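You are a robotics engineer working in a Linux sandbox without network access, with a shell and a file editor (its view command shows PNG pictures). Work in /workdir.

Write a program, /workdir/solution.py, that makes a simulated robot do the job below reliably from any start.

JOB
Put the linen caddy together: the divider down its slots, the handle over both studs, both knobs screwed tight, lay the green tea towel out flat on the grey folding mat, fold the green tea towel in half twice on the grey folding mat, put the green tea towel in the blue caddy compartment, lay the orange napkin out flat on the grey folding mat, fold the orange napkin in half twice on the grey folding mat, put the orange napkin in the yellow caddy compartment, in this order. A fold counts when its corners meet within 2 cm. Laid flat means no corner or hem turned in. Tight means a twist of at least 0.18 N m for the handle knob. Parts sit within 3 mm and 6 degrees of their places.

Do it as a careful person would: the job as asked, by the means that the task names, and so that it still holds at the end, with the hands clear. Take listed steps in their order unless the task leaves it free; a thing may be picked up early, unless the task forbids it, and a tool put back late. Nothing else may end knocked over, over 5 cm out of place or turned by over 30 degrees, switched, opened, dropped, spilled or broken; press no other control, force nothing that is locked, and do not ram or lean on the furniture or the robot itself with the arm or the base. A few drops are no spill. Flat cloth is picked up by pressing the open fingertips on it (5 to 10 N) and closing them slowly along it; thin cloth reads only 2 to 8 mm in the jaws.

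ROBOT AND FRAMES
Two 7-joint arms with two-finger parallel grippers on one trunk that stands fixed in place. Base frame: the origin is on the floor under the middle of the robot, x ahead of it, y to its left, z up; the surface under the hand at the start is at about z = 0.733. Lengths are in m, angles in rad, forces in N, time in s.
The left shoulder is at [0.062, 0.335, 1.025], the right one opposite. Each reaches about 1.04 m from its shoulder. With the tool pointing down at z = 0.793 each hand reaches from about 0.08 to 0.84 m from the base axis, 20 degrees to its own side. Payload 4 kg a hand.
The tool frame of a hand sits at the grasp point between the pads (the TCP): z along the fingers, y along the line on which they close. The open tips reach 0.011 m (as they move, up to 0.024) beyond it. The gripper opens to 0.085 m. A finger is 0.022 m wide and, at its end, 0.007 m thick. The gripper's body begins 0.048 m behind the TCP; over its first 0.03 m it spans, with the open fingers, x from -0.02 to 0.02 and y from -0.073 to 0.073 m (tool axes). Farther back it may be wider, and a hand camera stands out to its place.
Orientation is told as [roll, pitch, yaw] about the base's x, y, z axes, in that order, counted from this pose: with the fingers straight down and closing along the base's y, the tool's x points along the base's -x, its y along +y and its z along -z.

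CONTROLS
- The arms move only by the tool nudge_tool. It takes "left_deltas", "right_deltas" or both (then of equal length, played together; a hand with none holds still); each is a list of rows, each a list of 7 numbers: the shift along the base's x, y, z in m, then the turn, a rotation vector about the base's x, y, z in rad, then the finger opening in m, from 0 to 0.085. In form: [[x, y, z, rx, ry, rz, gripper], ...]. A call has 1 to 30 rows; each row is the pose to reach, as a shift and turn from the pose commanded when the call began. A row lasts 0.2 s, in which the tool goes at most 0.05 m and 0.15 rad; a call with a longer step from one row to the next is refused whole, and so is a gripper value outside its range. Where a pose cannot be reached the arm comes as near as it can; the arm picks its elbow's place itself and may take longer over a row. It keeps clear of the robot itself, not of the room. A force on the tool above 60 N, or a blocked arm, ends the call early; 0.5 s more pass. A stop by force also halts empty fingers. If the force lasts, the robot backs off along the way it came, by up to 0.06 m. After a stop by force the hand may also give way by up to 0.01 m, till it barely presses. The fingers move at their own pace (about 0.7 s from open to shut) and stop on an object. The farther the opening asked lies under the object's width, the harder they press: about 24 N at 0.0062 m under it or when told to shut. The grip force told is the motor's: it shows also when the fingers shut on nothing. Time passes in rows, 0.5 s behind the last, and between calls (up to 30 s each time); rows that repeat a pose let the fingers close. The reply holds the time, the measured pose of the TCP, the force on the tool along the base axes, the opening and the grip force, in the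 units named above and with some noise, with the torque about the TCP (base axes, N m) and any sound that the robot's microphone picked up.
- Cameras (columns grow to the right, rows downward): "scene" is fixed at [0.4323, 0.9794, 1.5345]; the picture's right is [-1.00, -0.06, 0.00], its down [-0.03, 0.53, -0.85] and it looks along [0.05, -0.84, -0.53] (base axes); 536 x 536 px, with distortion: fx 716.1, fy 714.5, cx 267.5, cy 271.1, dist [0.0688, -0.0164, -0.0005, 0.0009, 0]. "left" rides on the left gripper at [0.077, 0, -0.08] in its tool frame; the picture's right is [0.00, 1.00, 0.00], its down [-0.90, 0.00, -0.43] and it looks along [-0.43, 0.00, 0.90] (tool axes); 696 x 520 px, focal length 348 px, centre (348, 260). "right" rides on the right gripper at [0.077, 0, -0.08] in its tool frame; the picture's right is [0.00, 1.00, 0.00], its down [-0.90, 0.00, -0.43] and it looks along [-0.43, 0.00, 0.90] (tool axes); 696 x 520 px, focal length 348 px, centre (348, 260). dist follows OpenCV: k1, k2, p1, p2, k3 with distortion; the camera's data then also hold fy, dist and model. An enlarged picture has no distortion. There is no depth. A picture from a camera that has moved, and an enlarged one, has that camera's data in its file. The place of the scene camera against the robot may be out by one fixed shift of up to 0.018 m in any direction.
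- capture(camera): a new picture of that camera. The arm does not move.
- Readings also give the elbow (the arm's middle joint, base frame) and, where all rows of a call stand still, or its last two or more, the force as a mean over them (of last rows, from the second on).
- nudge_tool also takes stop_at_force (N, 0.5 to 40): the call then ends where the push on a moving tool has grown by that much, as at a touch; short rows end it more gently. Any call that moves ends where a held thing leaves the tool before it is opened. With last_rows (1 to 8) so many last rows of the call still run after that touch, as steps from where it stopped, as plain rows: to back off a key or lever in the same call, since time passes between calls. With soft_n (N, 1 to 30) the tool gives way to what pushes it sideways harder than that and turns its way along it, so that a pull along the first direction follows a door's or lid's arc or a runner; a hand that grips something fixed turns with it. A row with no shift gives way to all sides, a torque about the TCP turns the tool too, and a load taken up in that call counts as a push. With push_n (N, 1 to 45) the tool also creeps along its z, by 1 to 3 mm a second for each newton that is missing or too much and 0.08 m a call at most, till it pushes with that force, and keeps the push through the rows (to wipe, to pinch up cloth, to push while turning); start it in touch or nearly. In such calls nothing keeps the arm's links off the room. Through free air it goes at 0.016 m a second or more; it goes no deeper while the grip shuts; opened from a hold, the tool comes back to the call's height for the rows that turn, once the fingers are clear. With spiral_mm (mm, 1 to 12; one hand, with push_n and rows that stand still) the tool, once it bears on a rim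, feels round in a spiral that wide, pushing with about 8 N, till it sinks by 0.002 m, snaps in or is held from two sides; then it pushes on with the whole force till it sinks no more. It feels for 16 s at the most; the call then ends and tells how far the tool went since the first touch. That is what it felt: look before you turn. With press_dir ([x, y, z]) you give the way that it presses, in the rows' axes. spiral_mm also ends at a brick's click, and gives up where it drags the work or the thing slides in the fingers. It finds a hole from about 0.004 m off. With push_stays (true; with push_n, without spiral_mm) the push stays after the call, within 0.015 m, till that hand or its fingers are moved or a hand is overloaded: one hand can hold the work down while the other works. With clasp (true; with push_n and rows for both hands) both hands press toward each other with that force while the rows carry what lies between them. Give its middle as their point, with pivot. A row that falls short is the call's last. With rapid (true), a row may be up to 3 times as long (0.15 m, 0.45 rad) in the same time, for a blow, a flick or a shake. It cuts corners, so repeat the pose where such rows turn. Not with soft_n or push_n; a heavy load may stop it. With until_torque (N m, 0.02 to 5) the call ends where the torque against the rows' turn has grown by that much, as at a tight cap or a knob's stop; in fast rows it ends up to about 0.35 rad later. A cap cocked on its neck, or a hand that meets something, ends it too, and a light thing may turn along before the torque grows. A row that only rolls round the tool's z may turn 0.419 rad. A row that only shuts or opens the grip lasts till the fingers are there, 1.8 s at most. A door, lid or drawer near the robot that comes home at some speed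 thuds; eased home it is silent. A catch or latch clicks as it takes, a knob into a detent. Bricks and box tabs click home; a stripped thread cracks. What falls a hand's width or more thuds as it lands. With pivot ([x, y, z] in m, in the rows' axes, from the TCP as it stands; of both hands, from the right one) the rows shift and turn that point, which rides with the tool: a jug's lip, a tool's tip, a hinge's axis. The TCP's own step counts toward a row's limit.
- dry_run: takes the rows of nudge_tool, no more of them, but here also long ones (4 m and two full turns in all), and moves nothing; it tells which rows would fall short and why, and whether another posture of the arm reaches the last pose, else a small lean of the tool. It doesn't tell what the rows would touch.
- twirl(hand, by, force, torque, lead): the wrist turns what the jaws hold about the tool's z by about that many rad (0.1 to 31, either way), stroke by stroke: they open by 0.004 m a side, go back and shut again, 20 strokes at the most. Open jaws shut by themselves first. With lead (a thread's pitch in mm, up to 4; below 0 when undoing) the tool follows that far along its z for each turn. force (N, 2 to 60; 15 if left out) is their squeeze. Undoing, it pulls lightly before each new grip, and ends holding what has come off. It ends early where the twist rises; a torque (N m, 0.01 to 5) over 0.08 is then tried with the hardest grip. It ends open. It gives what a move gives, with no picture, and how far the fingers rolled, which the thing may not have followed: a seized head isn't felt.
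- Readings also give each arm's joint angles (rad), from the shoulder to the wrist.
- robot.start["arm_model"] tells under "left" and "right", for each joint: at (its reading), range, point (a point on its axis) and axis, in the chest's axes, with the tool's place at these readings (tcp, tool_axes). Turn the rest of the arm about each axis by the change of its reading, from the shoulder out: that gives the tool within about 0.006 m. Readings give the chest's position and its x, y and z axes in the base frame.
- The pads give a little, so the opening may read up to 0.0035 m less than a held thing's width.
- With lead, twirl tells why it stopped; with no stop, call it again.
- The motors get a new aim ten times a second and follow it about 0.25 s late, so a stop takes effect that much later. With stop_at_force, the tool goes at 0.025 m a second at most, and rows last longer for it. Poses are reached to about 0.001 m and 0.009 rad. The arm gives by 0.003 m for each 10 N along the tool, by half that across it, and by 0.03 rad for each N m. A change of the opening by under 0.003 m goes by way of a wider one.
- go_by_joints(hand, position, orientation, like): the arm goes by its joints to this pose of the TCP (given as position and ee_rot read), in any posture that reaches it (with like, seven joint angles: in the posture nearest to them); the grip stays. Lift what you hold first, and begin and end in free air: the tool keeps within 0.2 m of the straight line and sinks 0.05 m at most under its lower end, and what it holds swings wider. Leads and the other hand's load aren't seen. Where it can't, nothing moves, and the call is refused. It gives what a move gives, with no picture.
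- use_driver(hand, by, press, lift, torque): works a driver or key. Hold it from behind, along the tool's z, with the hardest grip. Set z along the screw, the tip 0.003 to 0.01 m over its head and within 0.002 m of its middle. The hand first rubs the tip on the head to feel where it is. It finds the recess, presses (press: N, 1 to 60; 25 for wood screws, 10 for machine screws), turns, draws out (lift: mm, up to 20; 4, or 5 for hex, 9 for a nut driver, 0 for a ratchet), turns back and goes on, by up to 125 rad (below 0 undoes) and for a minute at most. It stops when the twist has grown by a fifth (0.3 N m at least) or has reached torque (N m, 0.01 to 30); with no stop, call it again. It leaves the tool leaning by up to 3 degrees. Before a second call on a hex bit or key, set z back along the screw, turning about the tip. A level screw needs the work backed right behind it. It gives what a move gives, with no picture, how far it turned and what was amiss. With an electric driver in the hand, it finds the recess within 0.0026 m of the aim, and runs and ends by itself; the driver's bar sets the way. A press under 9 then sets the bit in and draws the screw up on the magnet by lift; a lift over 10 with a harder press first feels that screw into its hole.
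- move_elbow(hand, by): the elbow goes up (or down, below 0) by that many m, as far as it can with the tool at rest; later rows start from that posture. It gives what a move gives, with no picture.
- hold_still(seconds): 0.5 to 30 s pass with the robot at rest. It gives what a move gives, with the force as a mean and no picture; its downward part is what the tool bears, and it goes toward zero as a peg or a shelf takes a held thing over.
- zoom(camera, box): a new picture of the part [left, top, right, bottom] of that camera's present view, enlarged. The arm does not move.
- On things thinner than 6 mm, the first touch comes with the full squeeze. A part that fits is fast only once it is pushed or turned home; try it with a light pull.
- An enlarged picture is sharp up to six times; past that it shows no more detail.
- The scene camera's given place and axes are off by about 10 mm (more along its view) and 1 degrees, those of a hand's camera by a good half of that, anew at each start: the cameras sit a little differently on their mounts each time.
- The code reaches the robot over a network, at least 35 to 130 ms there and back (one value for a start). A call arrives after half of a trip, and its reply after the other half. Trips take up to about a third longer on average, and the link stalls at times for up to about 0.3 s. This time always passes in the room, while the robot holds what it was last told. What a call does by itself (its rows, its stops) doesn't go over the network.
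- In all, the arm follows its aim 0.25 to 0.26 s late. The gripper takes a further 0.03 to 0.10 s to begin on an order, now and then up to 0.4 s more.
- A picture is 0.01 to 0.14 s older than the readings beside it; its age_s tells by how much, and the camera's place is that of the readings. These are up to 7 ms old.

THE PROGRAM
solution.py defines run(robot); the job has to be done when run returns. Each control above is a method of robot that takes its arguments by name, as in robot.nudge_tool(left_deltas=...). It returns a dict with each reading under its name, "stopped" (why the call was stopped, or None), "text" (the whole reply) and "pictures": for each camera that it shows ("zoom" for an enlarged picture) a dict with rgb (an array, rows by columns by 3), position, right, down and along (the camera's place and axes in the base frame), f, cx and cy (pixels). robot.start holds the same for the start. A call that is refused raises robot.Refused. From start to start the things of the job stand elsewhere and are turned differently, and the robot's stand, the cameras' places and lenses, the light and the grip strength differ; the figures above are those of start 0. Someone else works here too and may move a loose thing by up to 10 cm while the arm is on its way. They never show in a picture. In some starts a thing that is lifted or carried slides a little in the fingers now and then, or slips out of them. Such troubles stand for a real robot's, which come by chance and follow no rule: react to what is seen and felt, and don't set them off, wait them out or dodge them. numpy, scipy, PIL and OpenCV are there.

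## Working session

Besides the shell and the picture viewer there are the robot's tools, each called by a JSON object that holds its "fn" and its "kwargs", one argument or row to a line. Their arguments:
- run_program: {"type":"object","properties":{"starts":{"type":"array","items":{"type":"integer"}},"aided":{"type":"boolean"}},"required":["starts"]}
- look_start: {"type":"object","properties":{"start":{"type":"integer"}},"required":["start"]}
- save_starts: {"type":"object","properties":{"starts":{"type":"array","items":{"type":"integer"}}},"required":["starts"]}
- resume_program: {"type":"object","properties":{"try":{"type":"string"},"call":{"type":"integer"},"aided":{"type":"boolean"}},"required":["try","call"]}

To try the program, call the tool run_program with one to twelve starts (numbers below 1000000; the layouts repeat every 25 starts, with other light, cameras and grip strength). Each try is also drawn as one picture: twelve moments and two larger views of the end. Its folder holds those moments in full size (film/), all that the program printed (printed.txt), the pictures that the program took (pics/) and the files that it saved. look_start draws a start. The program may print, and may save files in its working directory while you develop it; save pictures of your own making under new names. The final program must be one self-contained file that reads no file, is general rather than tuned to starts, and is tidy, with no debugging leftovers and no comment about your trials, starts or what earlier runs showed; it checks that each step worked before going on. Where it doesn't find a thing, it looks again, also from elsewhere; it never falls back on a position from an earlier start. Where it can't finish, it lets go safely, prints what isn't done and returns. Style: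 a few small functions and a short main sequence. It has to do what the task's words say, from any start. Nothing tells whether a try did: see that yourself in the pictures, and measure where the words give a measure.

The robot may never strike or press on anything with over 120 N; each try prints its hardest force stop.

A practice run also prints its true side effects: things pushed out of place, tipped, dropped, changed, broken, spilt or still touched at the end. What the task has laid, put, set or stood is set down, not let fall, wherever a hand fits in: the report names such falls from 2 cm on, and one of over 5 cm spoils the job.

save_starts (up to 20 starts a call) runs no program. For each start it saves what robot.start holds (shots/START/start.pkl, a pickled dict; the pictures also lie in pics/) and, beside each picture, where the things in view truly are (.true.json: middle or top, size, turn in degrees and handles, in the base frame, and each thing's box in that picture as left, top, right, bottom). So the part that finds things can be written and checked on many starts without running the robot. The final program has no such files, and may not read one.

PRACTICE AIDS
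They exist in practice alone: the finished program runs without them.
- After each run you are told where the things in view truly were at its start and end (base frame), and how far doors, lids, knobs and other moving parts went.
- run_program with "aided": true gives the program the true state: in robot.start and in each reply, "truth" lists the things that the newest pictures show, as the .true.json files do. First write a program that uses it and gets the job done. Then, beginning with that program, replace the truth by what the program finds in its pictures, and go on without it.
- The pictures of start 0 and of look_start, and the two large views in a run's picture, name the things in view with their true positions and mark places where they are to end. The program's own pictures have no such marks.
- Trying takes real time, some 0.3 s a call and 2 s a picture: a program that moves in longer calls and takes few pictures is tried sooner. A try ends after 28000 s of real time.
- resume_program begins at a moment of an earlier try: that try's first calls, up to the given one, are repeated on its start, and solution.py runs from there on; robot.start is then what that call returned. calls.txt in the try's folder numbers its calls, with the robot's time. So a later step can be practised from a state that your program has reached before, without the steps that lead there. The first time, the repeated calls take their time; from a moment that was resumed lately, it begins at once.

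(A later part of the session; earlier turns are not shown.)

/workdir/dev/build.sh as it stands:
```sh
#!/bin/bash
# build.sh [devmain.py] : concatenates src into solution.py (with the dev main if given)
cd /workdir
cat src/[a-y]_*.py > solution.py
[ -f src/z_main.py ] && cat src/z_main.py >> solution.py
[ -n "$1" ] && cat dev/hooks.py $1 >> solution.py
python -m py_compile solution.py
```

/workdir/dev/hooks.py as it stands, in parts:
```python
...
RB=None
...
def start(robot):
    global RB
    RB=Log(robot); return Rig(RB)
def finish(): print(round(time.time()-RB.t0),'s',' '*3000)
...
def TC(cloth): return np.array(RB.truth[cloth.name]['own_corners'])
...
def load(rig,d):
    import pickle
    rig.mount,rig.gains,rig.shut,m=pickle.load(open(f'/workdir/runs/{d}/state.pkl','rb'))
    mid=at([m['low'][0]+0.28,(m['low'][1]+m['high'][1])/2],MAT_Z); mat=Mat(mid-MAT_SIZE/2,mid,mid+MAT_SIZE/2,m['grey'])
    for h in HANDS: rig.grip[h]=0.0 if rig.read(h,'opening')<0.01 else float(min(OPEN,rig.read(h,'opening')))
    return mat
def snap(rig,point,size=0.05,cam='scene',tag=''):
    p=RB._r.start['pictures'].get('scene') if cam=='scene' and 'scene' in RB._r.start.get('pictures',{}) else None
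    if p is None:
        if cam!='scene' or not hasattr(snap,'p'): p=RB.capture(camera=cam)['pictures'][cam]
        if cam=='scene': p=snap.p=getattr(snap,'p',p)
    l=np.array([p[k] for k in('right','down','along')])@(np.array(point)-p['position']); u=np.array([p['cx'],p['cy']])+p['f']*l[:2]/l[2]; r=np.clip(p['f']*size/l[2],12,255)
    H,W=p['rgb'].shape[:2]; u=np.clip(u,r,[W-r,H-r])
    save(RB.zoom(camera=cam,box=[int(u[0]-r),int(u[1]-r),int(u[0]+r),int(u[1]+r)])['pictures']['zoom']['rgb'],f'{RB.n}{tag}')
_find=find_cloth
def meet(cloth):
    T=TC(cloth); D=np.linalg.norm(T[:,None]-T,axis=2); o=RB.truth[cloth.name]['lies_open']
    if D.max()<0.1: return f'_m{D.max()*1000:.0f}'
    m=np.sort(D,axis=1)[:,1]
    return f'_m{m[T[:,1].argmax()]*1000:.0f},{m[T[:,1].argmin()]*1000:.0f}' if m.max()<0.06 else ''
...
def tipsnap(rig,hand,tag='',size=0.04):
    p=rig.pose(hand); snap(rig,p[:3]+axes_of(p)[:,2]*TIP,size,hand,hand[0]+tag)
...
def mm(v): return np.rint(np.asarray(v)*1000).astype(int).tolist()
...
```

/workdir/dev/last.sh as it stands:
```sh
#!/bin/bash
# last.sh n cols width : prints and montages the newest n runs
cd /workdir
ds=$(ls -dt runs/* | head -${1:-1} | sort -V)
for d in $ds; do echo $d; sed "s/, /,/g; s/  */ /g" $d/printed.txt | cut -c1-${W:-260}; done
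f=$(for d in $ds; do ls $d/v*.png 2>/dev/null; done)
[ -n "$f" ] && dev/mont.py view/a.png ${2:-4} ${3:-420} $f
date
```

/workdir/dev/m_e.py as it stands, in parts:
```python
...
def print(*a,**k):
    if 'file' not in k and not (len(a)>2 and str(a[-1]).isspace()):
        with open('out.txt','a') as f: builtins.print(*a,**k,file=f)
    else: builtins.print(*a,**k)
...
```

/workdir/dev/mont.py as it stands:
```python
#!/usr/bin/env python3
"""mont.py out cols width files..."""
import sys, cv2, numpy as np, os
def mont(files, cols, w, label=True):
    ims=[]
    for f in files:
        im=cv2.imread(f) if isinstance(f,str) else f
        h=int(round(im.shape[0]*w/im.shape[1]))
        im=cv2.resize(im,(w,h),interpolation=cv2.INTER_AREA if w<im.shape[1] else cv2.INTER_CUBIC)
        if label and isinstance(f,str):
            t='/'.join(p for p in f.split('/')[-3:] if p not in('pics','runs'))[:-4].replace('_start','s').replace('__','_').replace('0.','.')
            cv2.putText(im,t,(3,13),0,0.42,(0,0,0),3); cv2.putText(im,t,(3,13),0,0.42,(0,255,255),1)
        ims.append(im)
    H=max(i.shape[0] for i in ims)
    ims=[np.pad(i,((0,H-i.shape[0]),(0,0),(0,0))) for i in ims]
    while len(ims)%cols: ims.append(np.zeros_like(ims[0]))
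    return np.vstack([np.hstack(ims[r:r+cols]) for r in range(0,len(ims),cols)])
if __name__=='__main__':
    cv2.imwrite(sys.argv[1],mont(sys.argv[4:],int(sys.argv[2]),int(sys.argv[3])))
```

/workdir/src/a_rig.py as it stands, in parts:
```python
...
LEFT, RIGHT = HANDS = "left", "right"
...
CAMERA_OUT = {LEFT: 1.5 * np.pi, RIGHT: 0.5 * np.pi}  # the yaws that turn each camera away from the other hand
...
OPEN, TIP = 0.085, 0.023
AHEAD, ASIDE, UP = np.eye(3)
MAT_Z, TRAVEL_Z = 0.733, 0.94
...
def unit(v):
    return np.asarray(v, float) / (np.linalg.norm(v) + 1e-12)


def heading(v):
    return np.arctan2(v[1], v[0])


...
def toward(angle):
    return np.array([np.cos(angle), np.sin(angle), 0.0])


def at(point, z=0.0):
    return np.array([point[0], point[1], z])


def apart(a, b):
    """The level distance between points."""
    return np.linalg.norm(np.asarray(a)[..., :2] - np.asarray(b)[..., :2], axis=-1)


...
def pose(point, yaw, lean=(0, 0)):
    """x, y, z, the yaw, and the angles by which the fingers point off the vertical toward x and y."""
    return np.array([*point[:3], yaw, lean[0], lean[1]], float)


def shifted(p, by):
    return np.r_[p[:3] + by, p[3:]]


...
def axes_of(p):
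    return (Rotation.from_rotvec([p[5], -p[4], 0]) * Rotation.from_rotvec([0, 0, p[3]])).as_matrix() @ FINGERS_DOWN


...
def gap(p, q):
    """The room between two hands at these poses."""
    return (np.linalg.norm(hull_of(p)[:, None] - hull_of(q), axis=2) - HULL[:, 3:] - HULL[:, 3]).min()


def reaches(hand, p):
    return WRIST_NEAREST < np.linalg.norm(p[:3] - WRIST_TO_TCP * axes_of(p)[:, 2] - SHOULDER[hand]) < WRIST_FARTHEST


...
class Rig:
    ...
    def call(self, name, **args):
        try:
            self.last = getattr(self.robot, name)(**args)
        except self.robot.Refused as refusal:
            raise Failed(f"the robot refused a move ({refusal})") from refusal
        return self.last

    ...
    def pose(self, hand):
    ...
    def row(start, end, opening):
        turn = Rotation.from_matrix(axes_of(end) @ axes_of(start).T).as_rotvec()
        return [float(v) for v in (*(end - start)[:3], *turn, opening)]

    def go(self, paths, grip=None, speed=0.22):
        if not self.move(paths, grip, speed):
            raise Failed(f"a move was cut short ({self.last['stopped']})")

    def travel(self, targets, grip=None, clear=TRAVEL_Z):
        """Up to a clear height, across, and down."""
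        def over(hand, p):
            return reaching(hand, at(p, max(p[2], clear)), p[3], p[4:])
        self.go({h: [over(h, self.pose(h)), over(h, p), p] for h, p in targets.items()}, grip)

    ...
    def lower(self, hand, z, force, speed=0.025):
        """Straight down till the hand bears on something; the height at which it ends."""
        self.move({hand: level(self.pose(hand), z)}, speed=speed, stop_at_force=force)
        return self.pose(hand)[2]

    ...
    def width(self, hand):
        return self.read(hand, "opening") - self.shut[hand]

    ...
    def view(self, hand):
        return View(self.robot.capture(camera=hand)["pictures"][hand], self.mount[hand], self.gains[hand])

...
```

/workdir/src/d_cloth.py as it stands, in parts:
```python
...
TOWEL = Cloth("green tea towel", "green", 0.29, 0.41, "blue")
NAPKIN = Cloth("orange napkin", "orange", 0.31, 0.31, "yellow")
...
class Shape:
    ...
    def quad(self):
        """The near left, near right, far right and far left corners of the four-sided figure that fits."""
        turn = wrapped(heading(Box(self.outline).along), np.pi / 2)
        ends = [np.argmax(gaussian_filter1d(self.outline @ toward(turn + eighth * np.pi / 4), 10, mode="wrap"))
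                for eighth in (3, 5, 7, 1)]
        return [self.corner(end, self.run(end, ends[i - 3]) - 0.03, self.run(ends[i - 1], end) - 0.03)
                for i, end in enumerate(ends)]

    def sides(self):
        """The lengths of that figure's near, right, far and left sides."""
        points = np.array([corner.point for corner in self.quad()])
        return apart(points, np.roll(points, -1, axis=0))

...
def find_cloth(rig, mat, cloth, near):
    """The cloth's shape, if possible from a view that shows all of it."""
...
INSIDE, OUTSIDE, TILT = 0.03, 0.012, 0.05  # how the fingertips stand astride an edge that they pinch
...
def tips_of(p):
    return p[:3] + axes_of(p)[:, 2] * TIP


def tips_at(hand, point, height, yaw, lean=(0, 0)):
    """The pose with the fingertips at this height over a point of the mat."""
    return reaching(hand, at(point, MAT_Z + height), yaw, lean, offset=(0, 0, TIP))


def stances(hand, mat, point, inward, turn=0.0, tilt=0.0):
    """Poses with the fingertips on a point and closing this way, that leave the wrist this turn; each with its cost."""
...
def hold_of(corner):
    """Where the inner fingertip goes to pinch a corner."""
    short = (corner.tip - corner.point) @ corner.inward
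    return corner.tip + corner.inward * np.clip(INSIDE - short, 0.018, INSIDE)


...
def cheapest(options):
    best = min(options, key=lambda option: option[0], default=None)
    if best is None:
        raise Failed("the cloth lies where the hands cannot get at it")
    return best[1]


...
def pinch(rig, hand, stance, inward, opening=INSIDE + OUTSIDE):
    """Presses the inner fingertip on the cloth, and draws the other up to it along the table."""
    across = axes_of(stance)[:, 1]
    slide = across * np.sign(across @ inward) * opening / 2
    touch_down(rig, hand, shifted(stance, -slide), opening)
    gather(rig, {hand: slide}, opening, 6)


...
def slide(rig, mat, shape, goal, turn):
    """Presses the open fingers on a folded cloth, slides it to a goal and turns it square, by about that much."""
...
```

```bash
cd /workdir && W=300 dev/last.sh 1 4 420; grep -o "out of reach.*" $(ls -dt runs/*|head -1)/log.txt | cut -c1-170
```

```text
runs/086_start11
|0@14 o50_m13,20 N 14
[[21,5,-37],[8,10,-23],[10,-4,-2],[18,-14,0]] -35
[32,144,194,846,1,133]
w -0.1
L [[0,0,0],[0,0,0],[0,0,0],[0,0,0]]
r1.9 R [[-1,-5,0],[-2,-5,0],[-3,0,0],[-2,-1,0]]
0 [[-1,-5,0],[-2,-5,0],[-3,0,0],[-2,-1,0]]
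1 [[-1,-6,0],[-2,-5,0],[-3,0,0],[-2,-1,0]]
2 [[-1,-8,1],[-1,-8,1],[-3,0,0],[-2,0,0]]
3 [[3,-18,3],[2,-20,5],[-4,0,0],[-3,0,0]]
_m14,21
|9@54 o49_m14,17 [[-217,-186,-22],[-221,-187,-6],[0,0,0],[11,-8,2]] 31
70 s 
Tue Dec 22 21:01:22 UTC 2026
out of reach,approached as far as the arm can': 'row 3 (row 3: joint 1 at its end (1 is at the shoulder); short by 0.017 m and 0.105 rad)'}
out of reach,approached as far as the arm can': 'row 1 (row 1: joint 1 at its end (1 is at the shoulder); short by 0.029 m and 0.122 rad)'}
out of reach,approached as far as the arm can': 'row 1 (row 1: joint 1 at its end (1 is at the shoulder); short by 0.029 m and 0.122 rad)'}
out of reach,approached as far as the arm can': 'row 1 (row 1: joint 1 at its end (1 is at the shoulder); short by 0.03 m and 0.122 rad)'}
out of reach,approached as far as the arm can': 'row 1 (row 1: joint 1 at its end (1 is at the shoulder); short by 0.031 m and 0.105 rad)'}
out of reach,approached as far as the arm can': 'row 1 (row 1: joint 1 at its end (1 is at the shoulder); short by 0.016 m and 0.052 rad)'}
out of reach,approached as far as the arm can': 'row 1 (row 1: joint 1 at its end (1 is at the shoulder); short by 0.016 m and 0.07 rad)'}
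out of reach,approached as far as the arm can': 'row 1 (row 1: joint 1 at its end (1 is at the shoulder); short by 0.008 m and 0.087 rad)'}
out of reach,approached as far as the arm can': 'row 1 (row 1: joint 1 at its end (1 is at the shoulder); short by 0.006 m and 0.087 rad)'}
```

View /workdir/view/a.png

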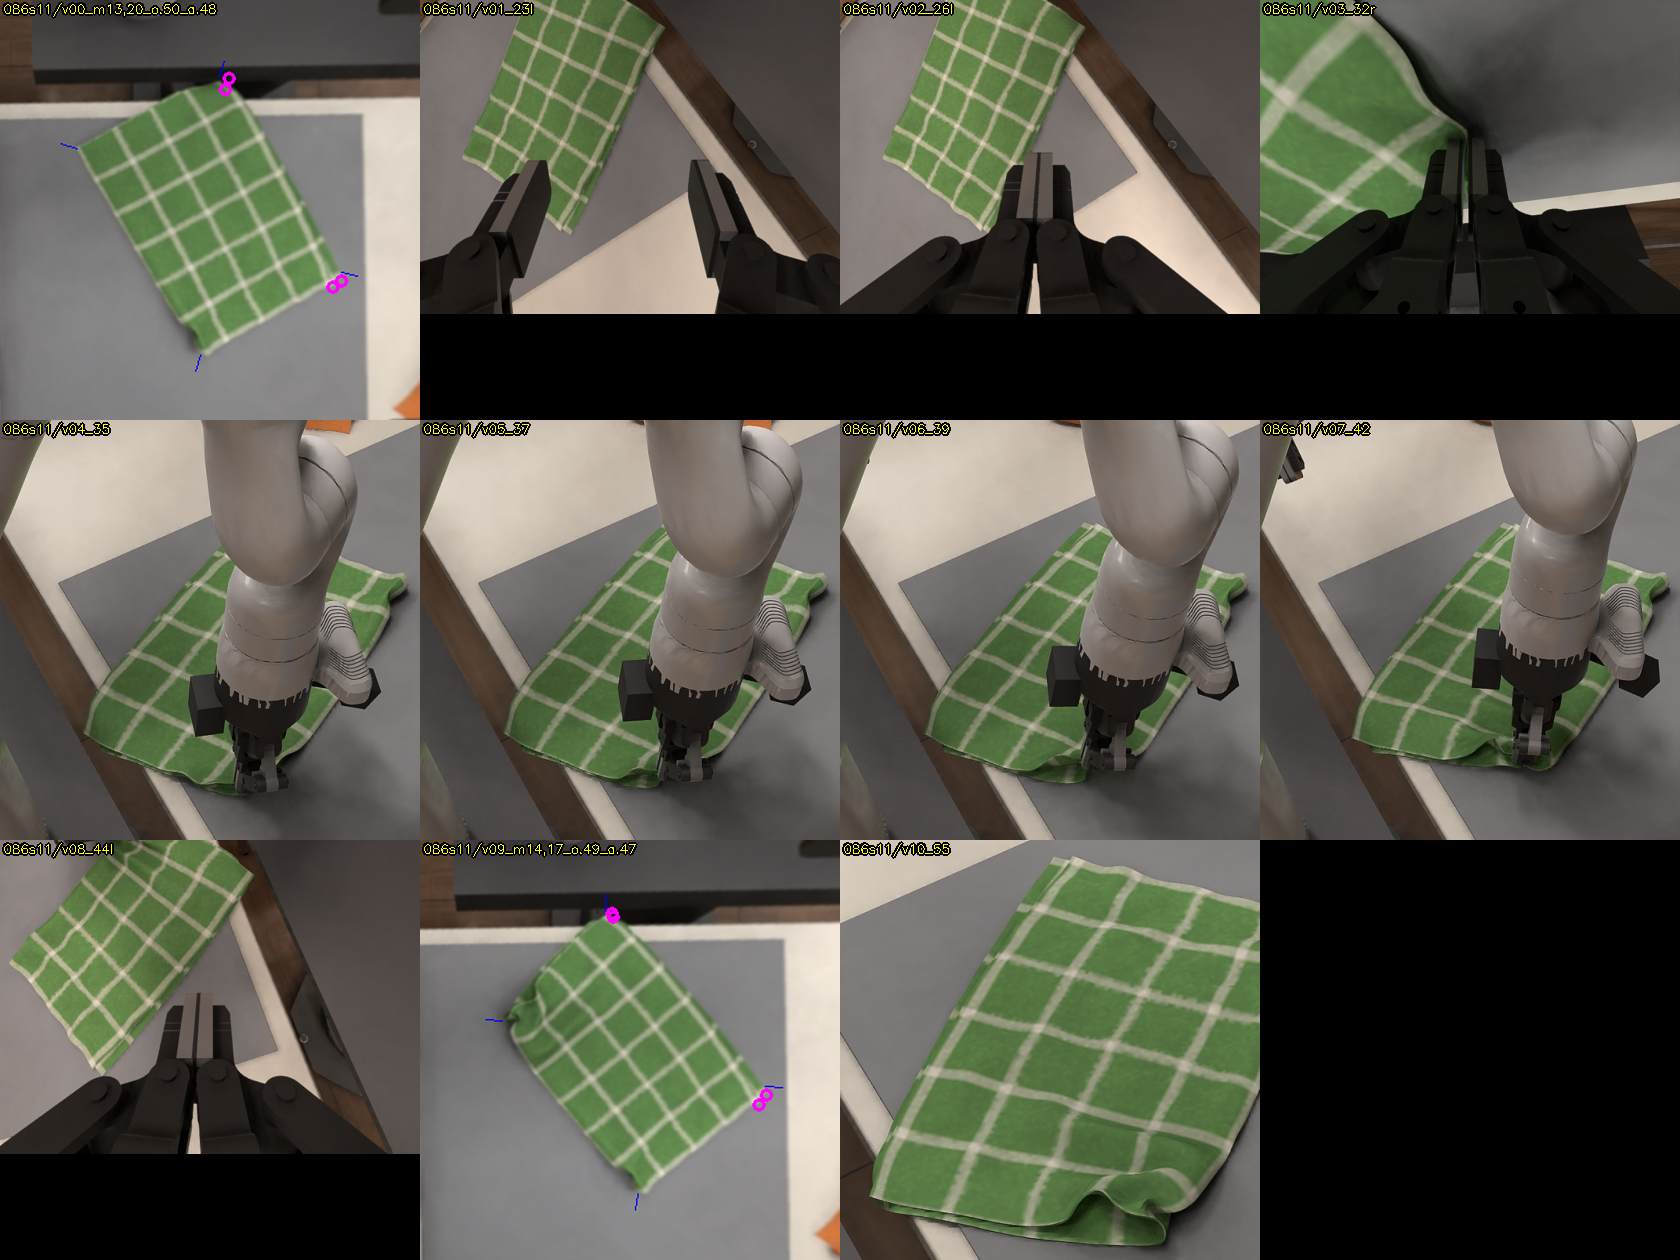

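```bash
cd /workdir; python - <<'E'
import pickle,glob
s=pickle.load(open(glob.glob('/workdir/shots/*/start.pkl')[0],'rb'))
for h in ('left','right'):
    m=s['arm_model'][h]; print([j['range'] for j in m['joints']] if 'joints' in m else m)
E
cat > dev/m_h.py <<'E'
def jaw(point,height,az,lean,opening):
    p=pose(at(point,MAT_Z+height),az+1.5*np.pi,toward(az)*lean); A=axes_of(p)
    return shifted(p,-A[:,2]*TIP+A[:,1]*np.sign(A[2,1])*opening/2)
def run(robot):
    rig=start(robot)
    try:
        mat=load(rig,'042_start11'); rig.view(RIGHT)
        cloth=max((TOWEL,NAPKIN),key=lambda c:RB.truth.get(c.name,{}).get('lies_open',0))
        shape=_find(rig,mat,cloth,np.array(RB.truth[cloth.name]['centre']))
        if shape.sides()[0]>0.25:
            goal=at([0.42+cloth.width/2,mat.high[1]-0.02-cloth.length/4],MAT_Z)
            shape=find_cloth(rig,mat,cloth,slide(rig,mat,shape,goal,-np.pi/2)); print('N',RB.n)
        T0=TC(cloth); o=np.lexsort((T0[:,2],T0[:,0]>shape.middle[0]))
        def tell(tag): print(tag,mm((TC(cloth)-T0)[o]))
        nl,nr,fr,fl=shape.quad(); print(mm(T0[o]-[nl.point,nl.point,fl.point,fl.point]))
        left=unit(nl.point-nr.point); way=np.cross(left,UP); b=heading(way); L=0.9; W=0.036
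        def mirror(v): return v-2*way*(v@way)
        h=hold_of(nr); sr=cheapest((c+0.05*abs(p[3]-np.pi/4-CAMERA_OUT[RIGHT]),p) for c,p in stances(RIGHT,mat,h,nr.inward,-np.pi/2,TILT))
        pinch(rig,RIGHT,sr,nr.inward); tell('R'); print(sr)
        def right(up,a,c): return tips_at(RIGHT,h+a*way+c*left,up,sr[3]-0.5,0.3*left)
        rig.go({RIGHT:[right(0.02,0,0),right(0.075,0.02,0.02)]},speed=0.08)
        gate=nr.point+0.1*left
        rig.travel({LEFT:jaw(gate-0.015*way,0.03,b,L,W)},W,clear=0.9); print('gap',mm(gap(rig.pose(LEFT),rig.pose(RIGHT))))
        dz=rig.lower(LEFT,MAT_Z,2)-jaw(gate,0,b,L,W)[2]; print('touch',mm(dz)); dz+=0.003
        tipsnap(rig,LEFT,'',0.08); tell('lift')
        rig.go({LEFT:[jaw(gate-0.015*way,dz,b,L,W),jaw(gate+0.035*way,dz,b,L,W)]},speed=0.05); tipsnap(rig,LEFT,'',0.08)
        rig.go({RIGHT:right(0.025,0,-0.005),LEFT:jaw(gate+0.03*way+0.02*left,dz,b,L,W)},speed=0.05)
        g=nl.point+0.034*nl.inward
        rig.go({LEFT:[jaw(nl.point+0.028*way-0.05*left,dz,b,L,W),jaw(g,dz,b-np.pi/4,L,W)]},speed=0.05); tipsnap(rig,LEFT,'',0.08); tell('in')
        here=rig.pose(LEFT); rig.call('nudge_tool',left_deltas=[rig.row(here,jaw(g,dz+0.003,b-np.pi/4,L,w),w) for w in np.linspace(W,0,7)[1:]]); rig.grip[LEFT]=0
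        print('w',round(rig.width(LEFT)*1000,1)); tipsnap(rig,LEFT,'',0.06); tell('shut'); p=rig.pose(LEFT); print('held',mm((TC(cloth)[o[:2]]-tips_of(p))@axes_of(p)))
        ends={LEFT:(g,fl.point+mirror(g-nl.point)),RIGHT:(h-0.005*left,fr.point+mirror(h-nr.point)-0.005*left)}
        def arc(hand,u):
            a,z=ends[hand]; r=apart(a,z)/2; k=1-0.1*abs(np.sin(2*np.pi*u)); s=np.sin(np.pi*u)
            p=(a+z)/2+(a-z)/2*np.cos(np.pi*u)*k; up=0.012+(r-0.012)*s*k
            if hand==LEFT:
                for az in np.arange(b-np.pi/4-np.pi/2*u,0,0.05):
                    q=pose(at(p,MAT_Z+up),b+1.25*np.pi+np.pi/2*u,toward(az)*(L-0.1*s)); q=shifted(q,-axes_of(q)[:,2]*TIP)
                    if reaches(LEFT,q): return q
            return tips_at(RIGHT,p,max(up,0.025*(u<0.5)),sr[3]-0.5-(np.pi/2-0.5)*u,0.3*left)
        for k in range(4):
            rig.go({hand:[arc(hand,u) for u in np.linspace(k,k+1,5)[1:]/4] for hand in HANDS},speed=0.08); snap(rig,shape.middle+0.04*UP,0.19); tell(k)
        tipsnap(rig,LEFT,'',0.07); print(meet(cloth),rig.pose(LEFT))
        for hand in HANDS:
            here=rig.pose(hand); A=axes_of(here); upw=A[:,1]*np.sign(A[2,1])
            rig.call('nudge_tool',**{hand+'_deltas':[rig.row(here,shifted(here,upw*w/2*(hand==LEFT)),w) for w in (0.012,0.024,0.024)]}); rig.grip[hand]=0.024
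        rig.go({hand:[shifted(rig.pose(hand),-0.035*fl.inward*(hand==LEFT)+z*UP) for z in (0.003,0.06)] for hand in HANDS},speed=0.08)
        shape=find_cloth(rig,mat,cloth,shape.middle+0.07*way); snap(rig,shape.middle,0.13); T=TC(cloth)[o]; print(mm(T-T[2]),mm(RB.truth[cloth.name]['top_z']-MAT_Z))
    except Exception: traceback.print_exc(file=sys.stdout,limit=-1)
    finish()
E
cat >> dev/last.sh <<'E'
for d in $ds; do grep -E "out of reach" $d/log.txt | sed -E "s/^([0-9]+).*'(left|right) hand out of reach[^:]*: 'row [0-9,]* /\1 \2/" | cut -c1-120 | head -${R:-4}; done
E
dev/build.sh dev/m_h.py
```

```text
{'at': [0.14277, 0.61087, -0.52342, 1.30202, 0.30159, 1.30638, 2.4754], 'range': [[-3.05433, 3.05433], [-2.19911, 2.19911], [-3.05433, 3.05433], [0.03491, 2.53073], [-3.05433, 3.05433], [-2.04204, 2.04204], [-3.05433, 3.05433]], 'point': [[0.06, 0.33, -0.1284], [0.0608, 0.3353, 0.0], [0.1811, 0.3245, 0.1723], [0.2972, 0.3022, 0.3465], [0.4521, 0.1729, 0.2938], [0.5324, 0.1096, 0.2662], [0.5323, 0.1094, 0.0987]], 'axis': [[0.0, 0.0, -1.0], [0.1423, 0.9898, 0.0], [0.5677, -0.0816, 0.8192], [0.5286, 0.799, -0.2867], [0.7592, -0.5961, -0.2614], [0.6175, 0.7865, 0.0001], [0.0001, 0.0, -1.0]], 'slides': [False, False, False, False, False, False, False], 'tcp': [0.5323, 0.1095, -0.0433], 'tool_axes': [[-1.0, -0.0005, -0.0001], [-0.0005, 1.0, 0.0], [0.0001, 0.0, -1.0]]}
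{'at': [2.0567, -0.67352, 1.35787, 1.67656, 0.65729, 1.61792, 2.42252], 'range': [[-3.05433, 3.05433], [-2.19911, 2.19911], [-3.05433, 3.05433], [0.03491, 2.53073], [-3.05433, 3.05433], [-2.04204, 2.04204], [-3.05433, 3.05433]], 'point': [[0.06, -0.33, -0.1284], [0.0648, -0.3275, 0.0], [0.1317, -0.4406, 0.1644], [0.1895, -0.5529, 0.3328], [0.3428, -0.4122, 0.3468], [0.4223, -0.3424, 0.3519], [0.4224, -0.3423, 0.1844]], 'axis': [[0.0, 0.0, 1.0], [-0.8843, -0.467, 0.0], [-0.2913, 0.5516, -0.7816], [-0.5436, 0.5769, 0.6097], [-0.752, -0.6574, -0.0485], [-0.6581, 0.7529, -0.0007], [-0.0015, -0.0003, 1.0]], 'slides': [False, False, False, False, False, False, False], 'tcp': [0.4226, -0.3422, 0.0424], 'tool_axes': [[-1.0, 0.0008, -0.0015], [0.0008, 1.0, 0.0003], [0.0015, 0.0003, -1.0]]}
```

{"fn": "resume_program", "kwargs": {
  "try": "082_start11",
  "call": 247,
  "aided": true
}}

```text
start 11: the program ran to its end; ended at 580 s after 43 calls; force stops 0; side effects: green towel is still touched; picture: runs/087_start11/film.png
truly, at the start (base frame, m): caddy divider middle [0.327, -0.205, 0.761], turned 87.0 degrees; caddy handle middle [0.584, -0.222, 0.741], turned 6.0 degrees; handle knob middle [0.362, -0.456, 0.744], turned 138.0 degrees; handle knob middle [0.505, -0.376, 0.744], turned 36.0 degrees; green tea towel middle [0.294, 0.027, 0.747], its own corners [[0.287, 0.116, 0.731], [0.251, 0.057, 0.733], [0.389, -0.057, 0.734], [0.313, 0.005, 0.781]], 26% lying open; grey folding mat top [0.5, -0.285, 0.733], turned -90.0 degrees; blue caddy compartment top [0.378, -0.645, 0.736], turned -90.0 degrees; orange napkin middle [0.58, 0.085, 0.746], its own corners [[0.623, 0.095, 0.732], [0.668, 0.046, 0.734], [0.582, -0.029, 0.731],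 [0.518, 0.2, 0.732]], 31% lying open; yellow caddy compartment top [0.621, -0.645, 0.736], turned -90.0 degrees; linen caddy middle [0.49, -0.645, 0.805], turned -90.0 degrees; fountain tower middle [0.44, 0.278, 0.797], turned -90.0 degrees; fountain auger middle [0.535, 0.297, 0.819], turned -90.0 degrees; small tier middle [0.325, 0.293, 0.743], turned -90.0 degrees
truly, at the end (base frame, m): caddy divider middle [0.51, -0.646, 0.764], turned 90.0 degrees; caddy handle middle [0.51, -0.645, 0.858], turned 90.0 degrees; handle knob middle [0.51, -0.762, 0.883], turned 138.0 degrees; handle knob middle [0.51, -0.528, 0.883], turned 36.0 degrees; green tea towel middle [0.628, -0.205, 0.741], its own corners [[0.692, -0.08, 0.734], [0.517, -0.214, 0.734], [0.567, -0.219, 0.752], [0.698, -0.093, 0.736]], 30% lying open; grey folding mat top [0.5, -0.285, 0.733], turned -90.0 degrees; blue caddy compartment top [0.378, -0.644, 0.736], turned -90.0 degrees; orange napkin middle [0.58, 0.084, 0.745], its own corners [[0.625, 0.094, 0.731], [0.668, 0.046, 0.732], [0.583, -0.028, 0.731], [0.517, 0.2, 0.732]], 31% lying open; yellow caddy compartment top [0.621, -0.645, 0.736], turned -90.0 degrees; fountain auger middle [0.535, 0.297, 0.819], turned -90.0 degrees; linen caddy middle [0.49, -0.644, 0.805], turned -90.0 degrees; fountain tower middle [0.44, 0.278, 0.797], turned -90.0 degrees
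```

```bash
cd /workdir && W=300 dev/last.sh 1 4 420
```

```text
runs/087_start11
|0@10 o51_m7,13 N 10
[[1,4,-2],[8,4,0],[4,-5,-2],[7,-18,0]]
r3.0 R [[-3,-3,0],[-2,-3,1],[-1,0,0],[-2,0,0]]
[ 0.4401 -0.2598 0.756 2.3681 0.0349 0.0358]
gap 38
touch 81
lift [[-3,-3,0],[-3,-4,0],[-2,0,0],[-2,-1,0]]
in [[-6,-9,0],[-5,-9,1],[-4,-1,0],[-4,-1,0]]
w 0.2
shut [[-6,-9,0],[-5,-9,1],[-4,-1,0],[-4,-1,0]]
held [[-6,-90,27],[-1,-84,29]]
0 [[-12,-36,0],[-10,-33,15],[-11,1,0],[-11,1,0]]
1 [[29,-131,0],[58,-137,6],[-24,2,0],[-21,3,0]]
2 [[70,-143,0],[106,-146,4],[-23,2,0],[-21,3,0]]
3 [[97,-136,0],[140,-141,16],[-24,2,0],[-21,3,0]]
_m14,53 [ 0.6908 -0.0781 0.7591 5.5085 -0.2391 -0.8709]
Traceback (most recent call last):
 File "solution.py",line 176,in go
 raise Failed(f"a move was cut short ({self.last['stopped']})")
<run_path>.Failed: a move was cut short (stopped in row 3 (left hand): the arm was blocked (hand on something outside); the commanded pose is now the measured one)
83 s 
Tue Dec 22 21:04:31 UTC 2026
16 t=554.9 (8.9s) nudge_tool {'left_deltas': 18} | L p[0.3965,-0.1768,0.847] r[0.899,-0.003,-1.562] F[-0.5,-0.3,-0.9] M[
17 t=555.9 (1.7s) nudge_tool {'left_deltas': 23,'stop_at_force': 2} | L p[0.3966,-0.1769,0.8428] r[0.899,-0.003,-1.562] 
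```

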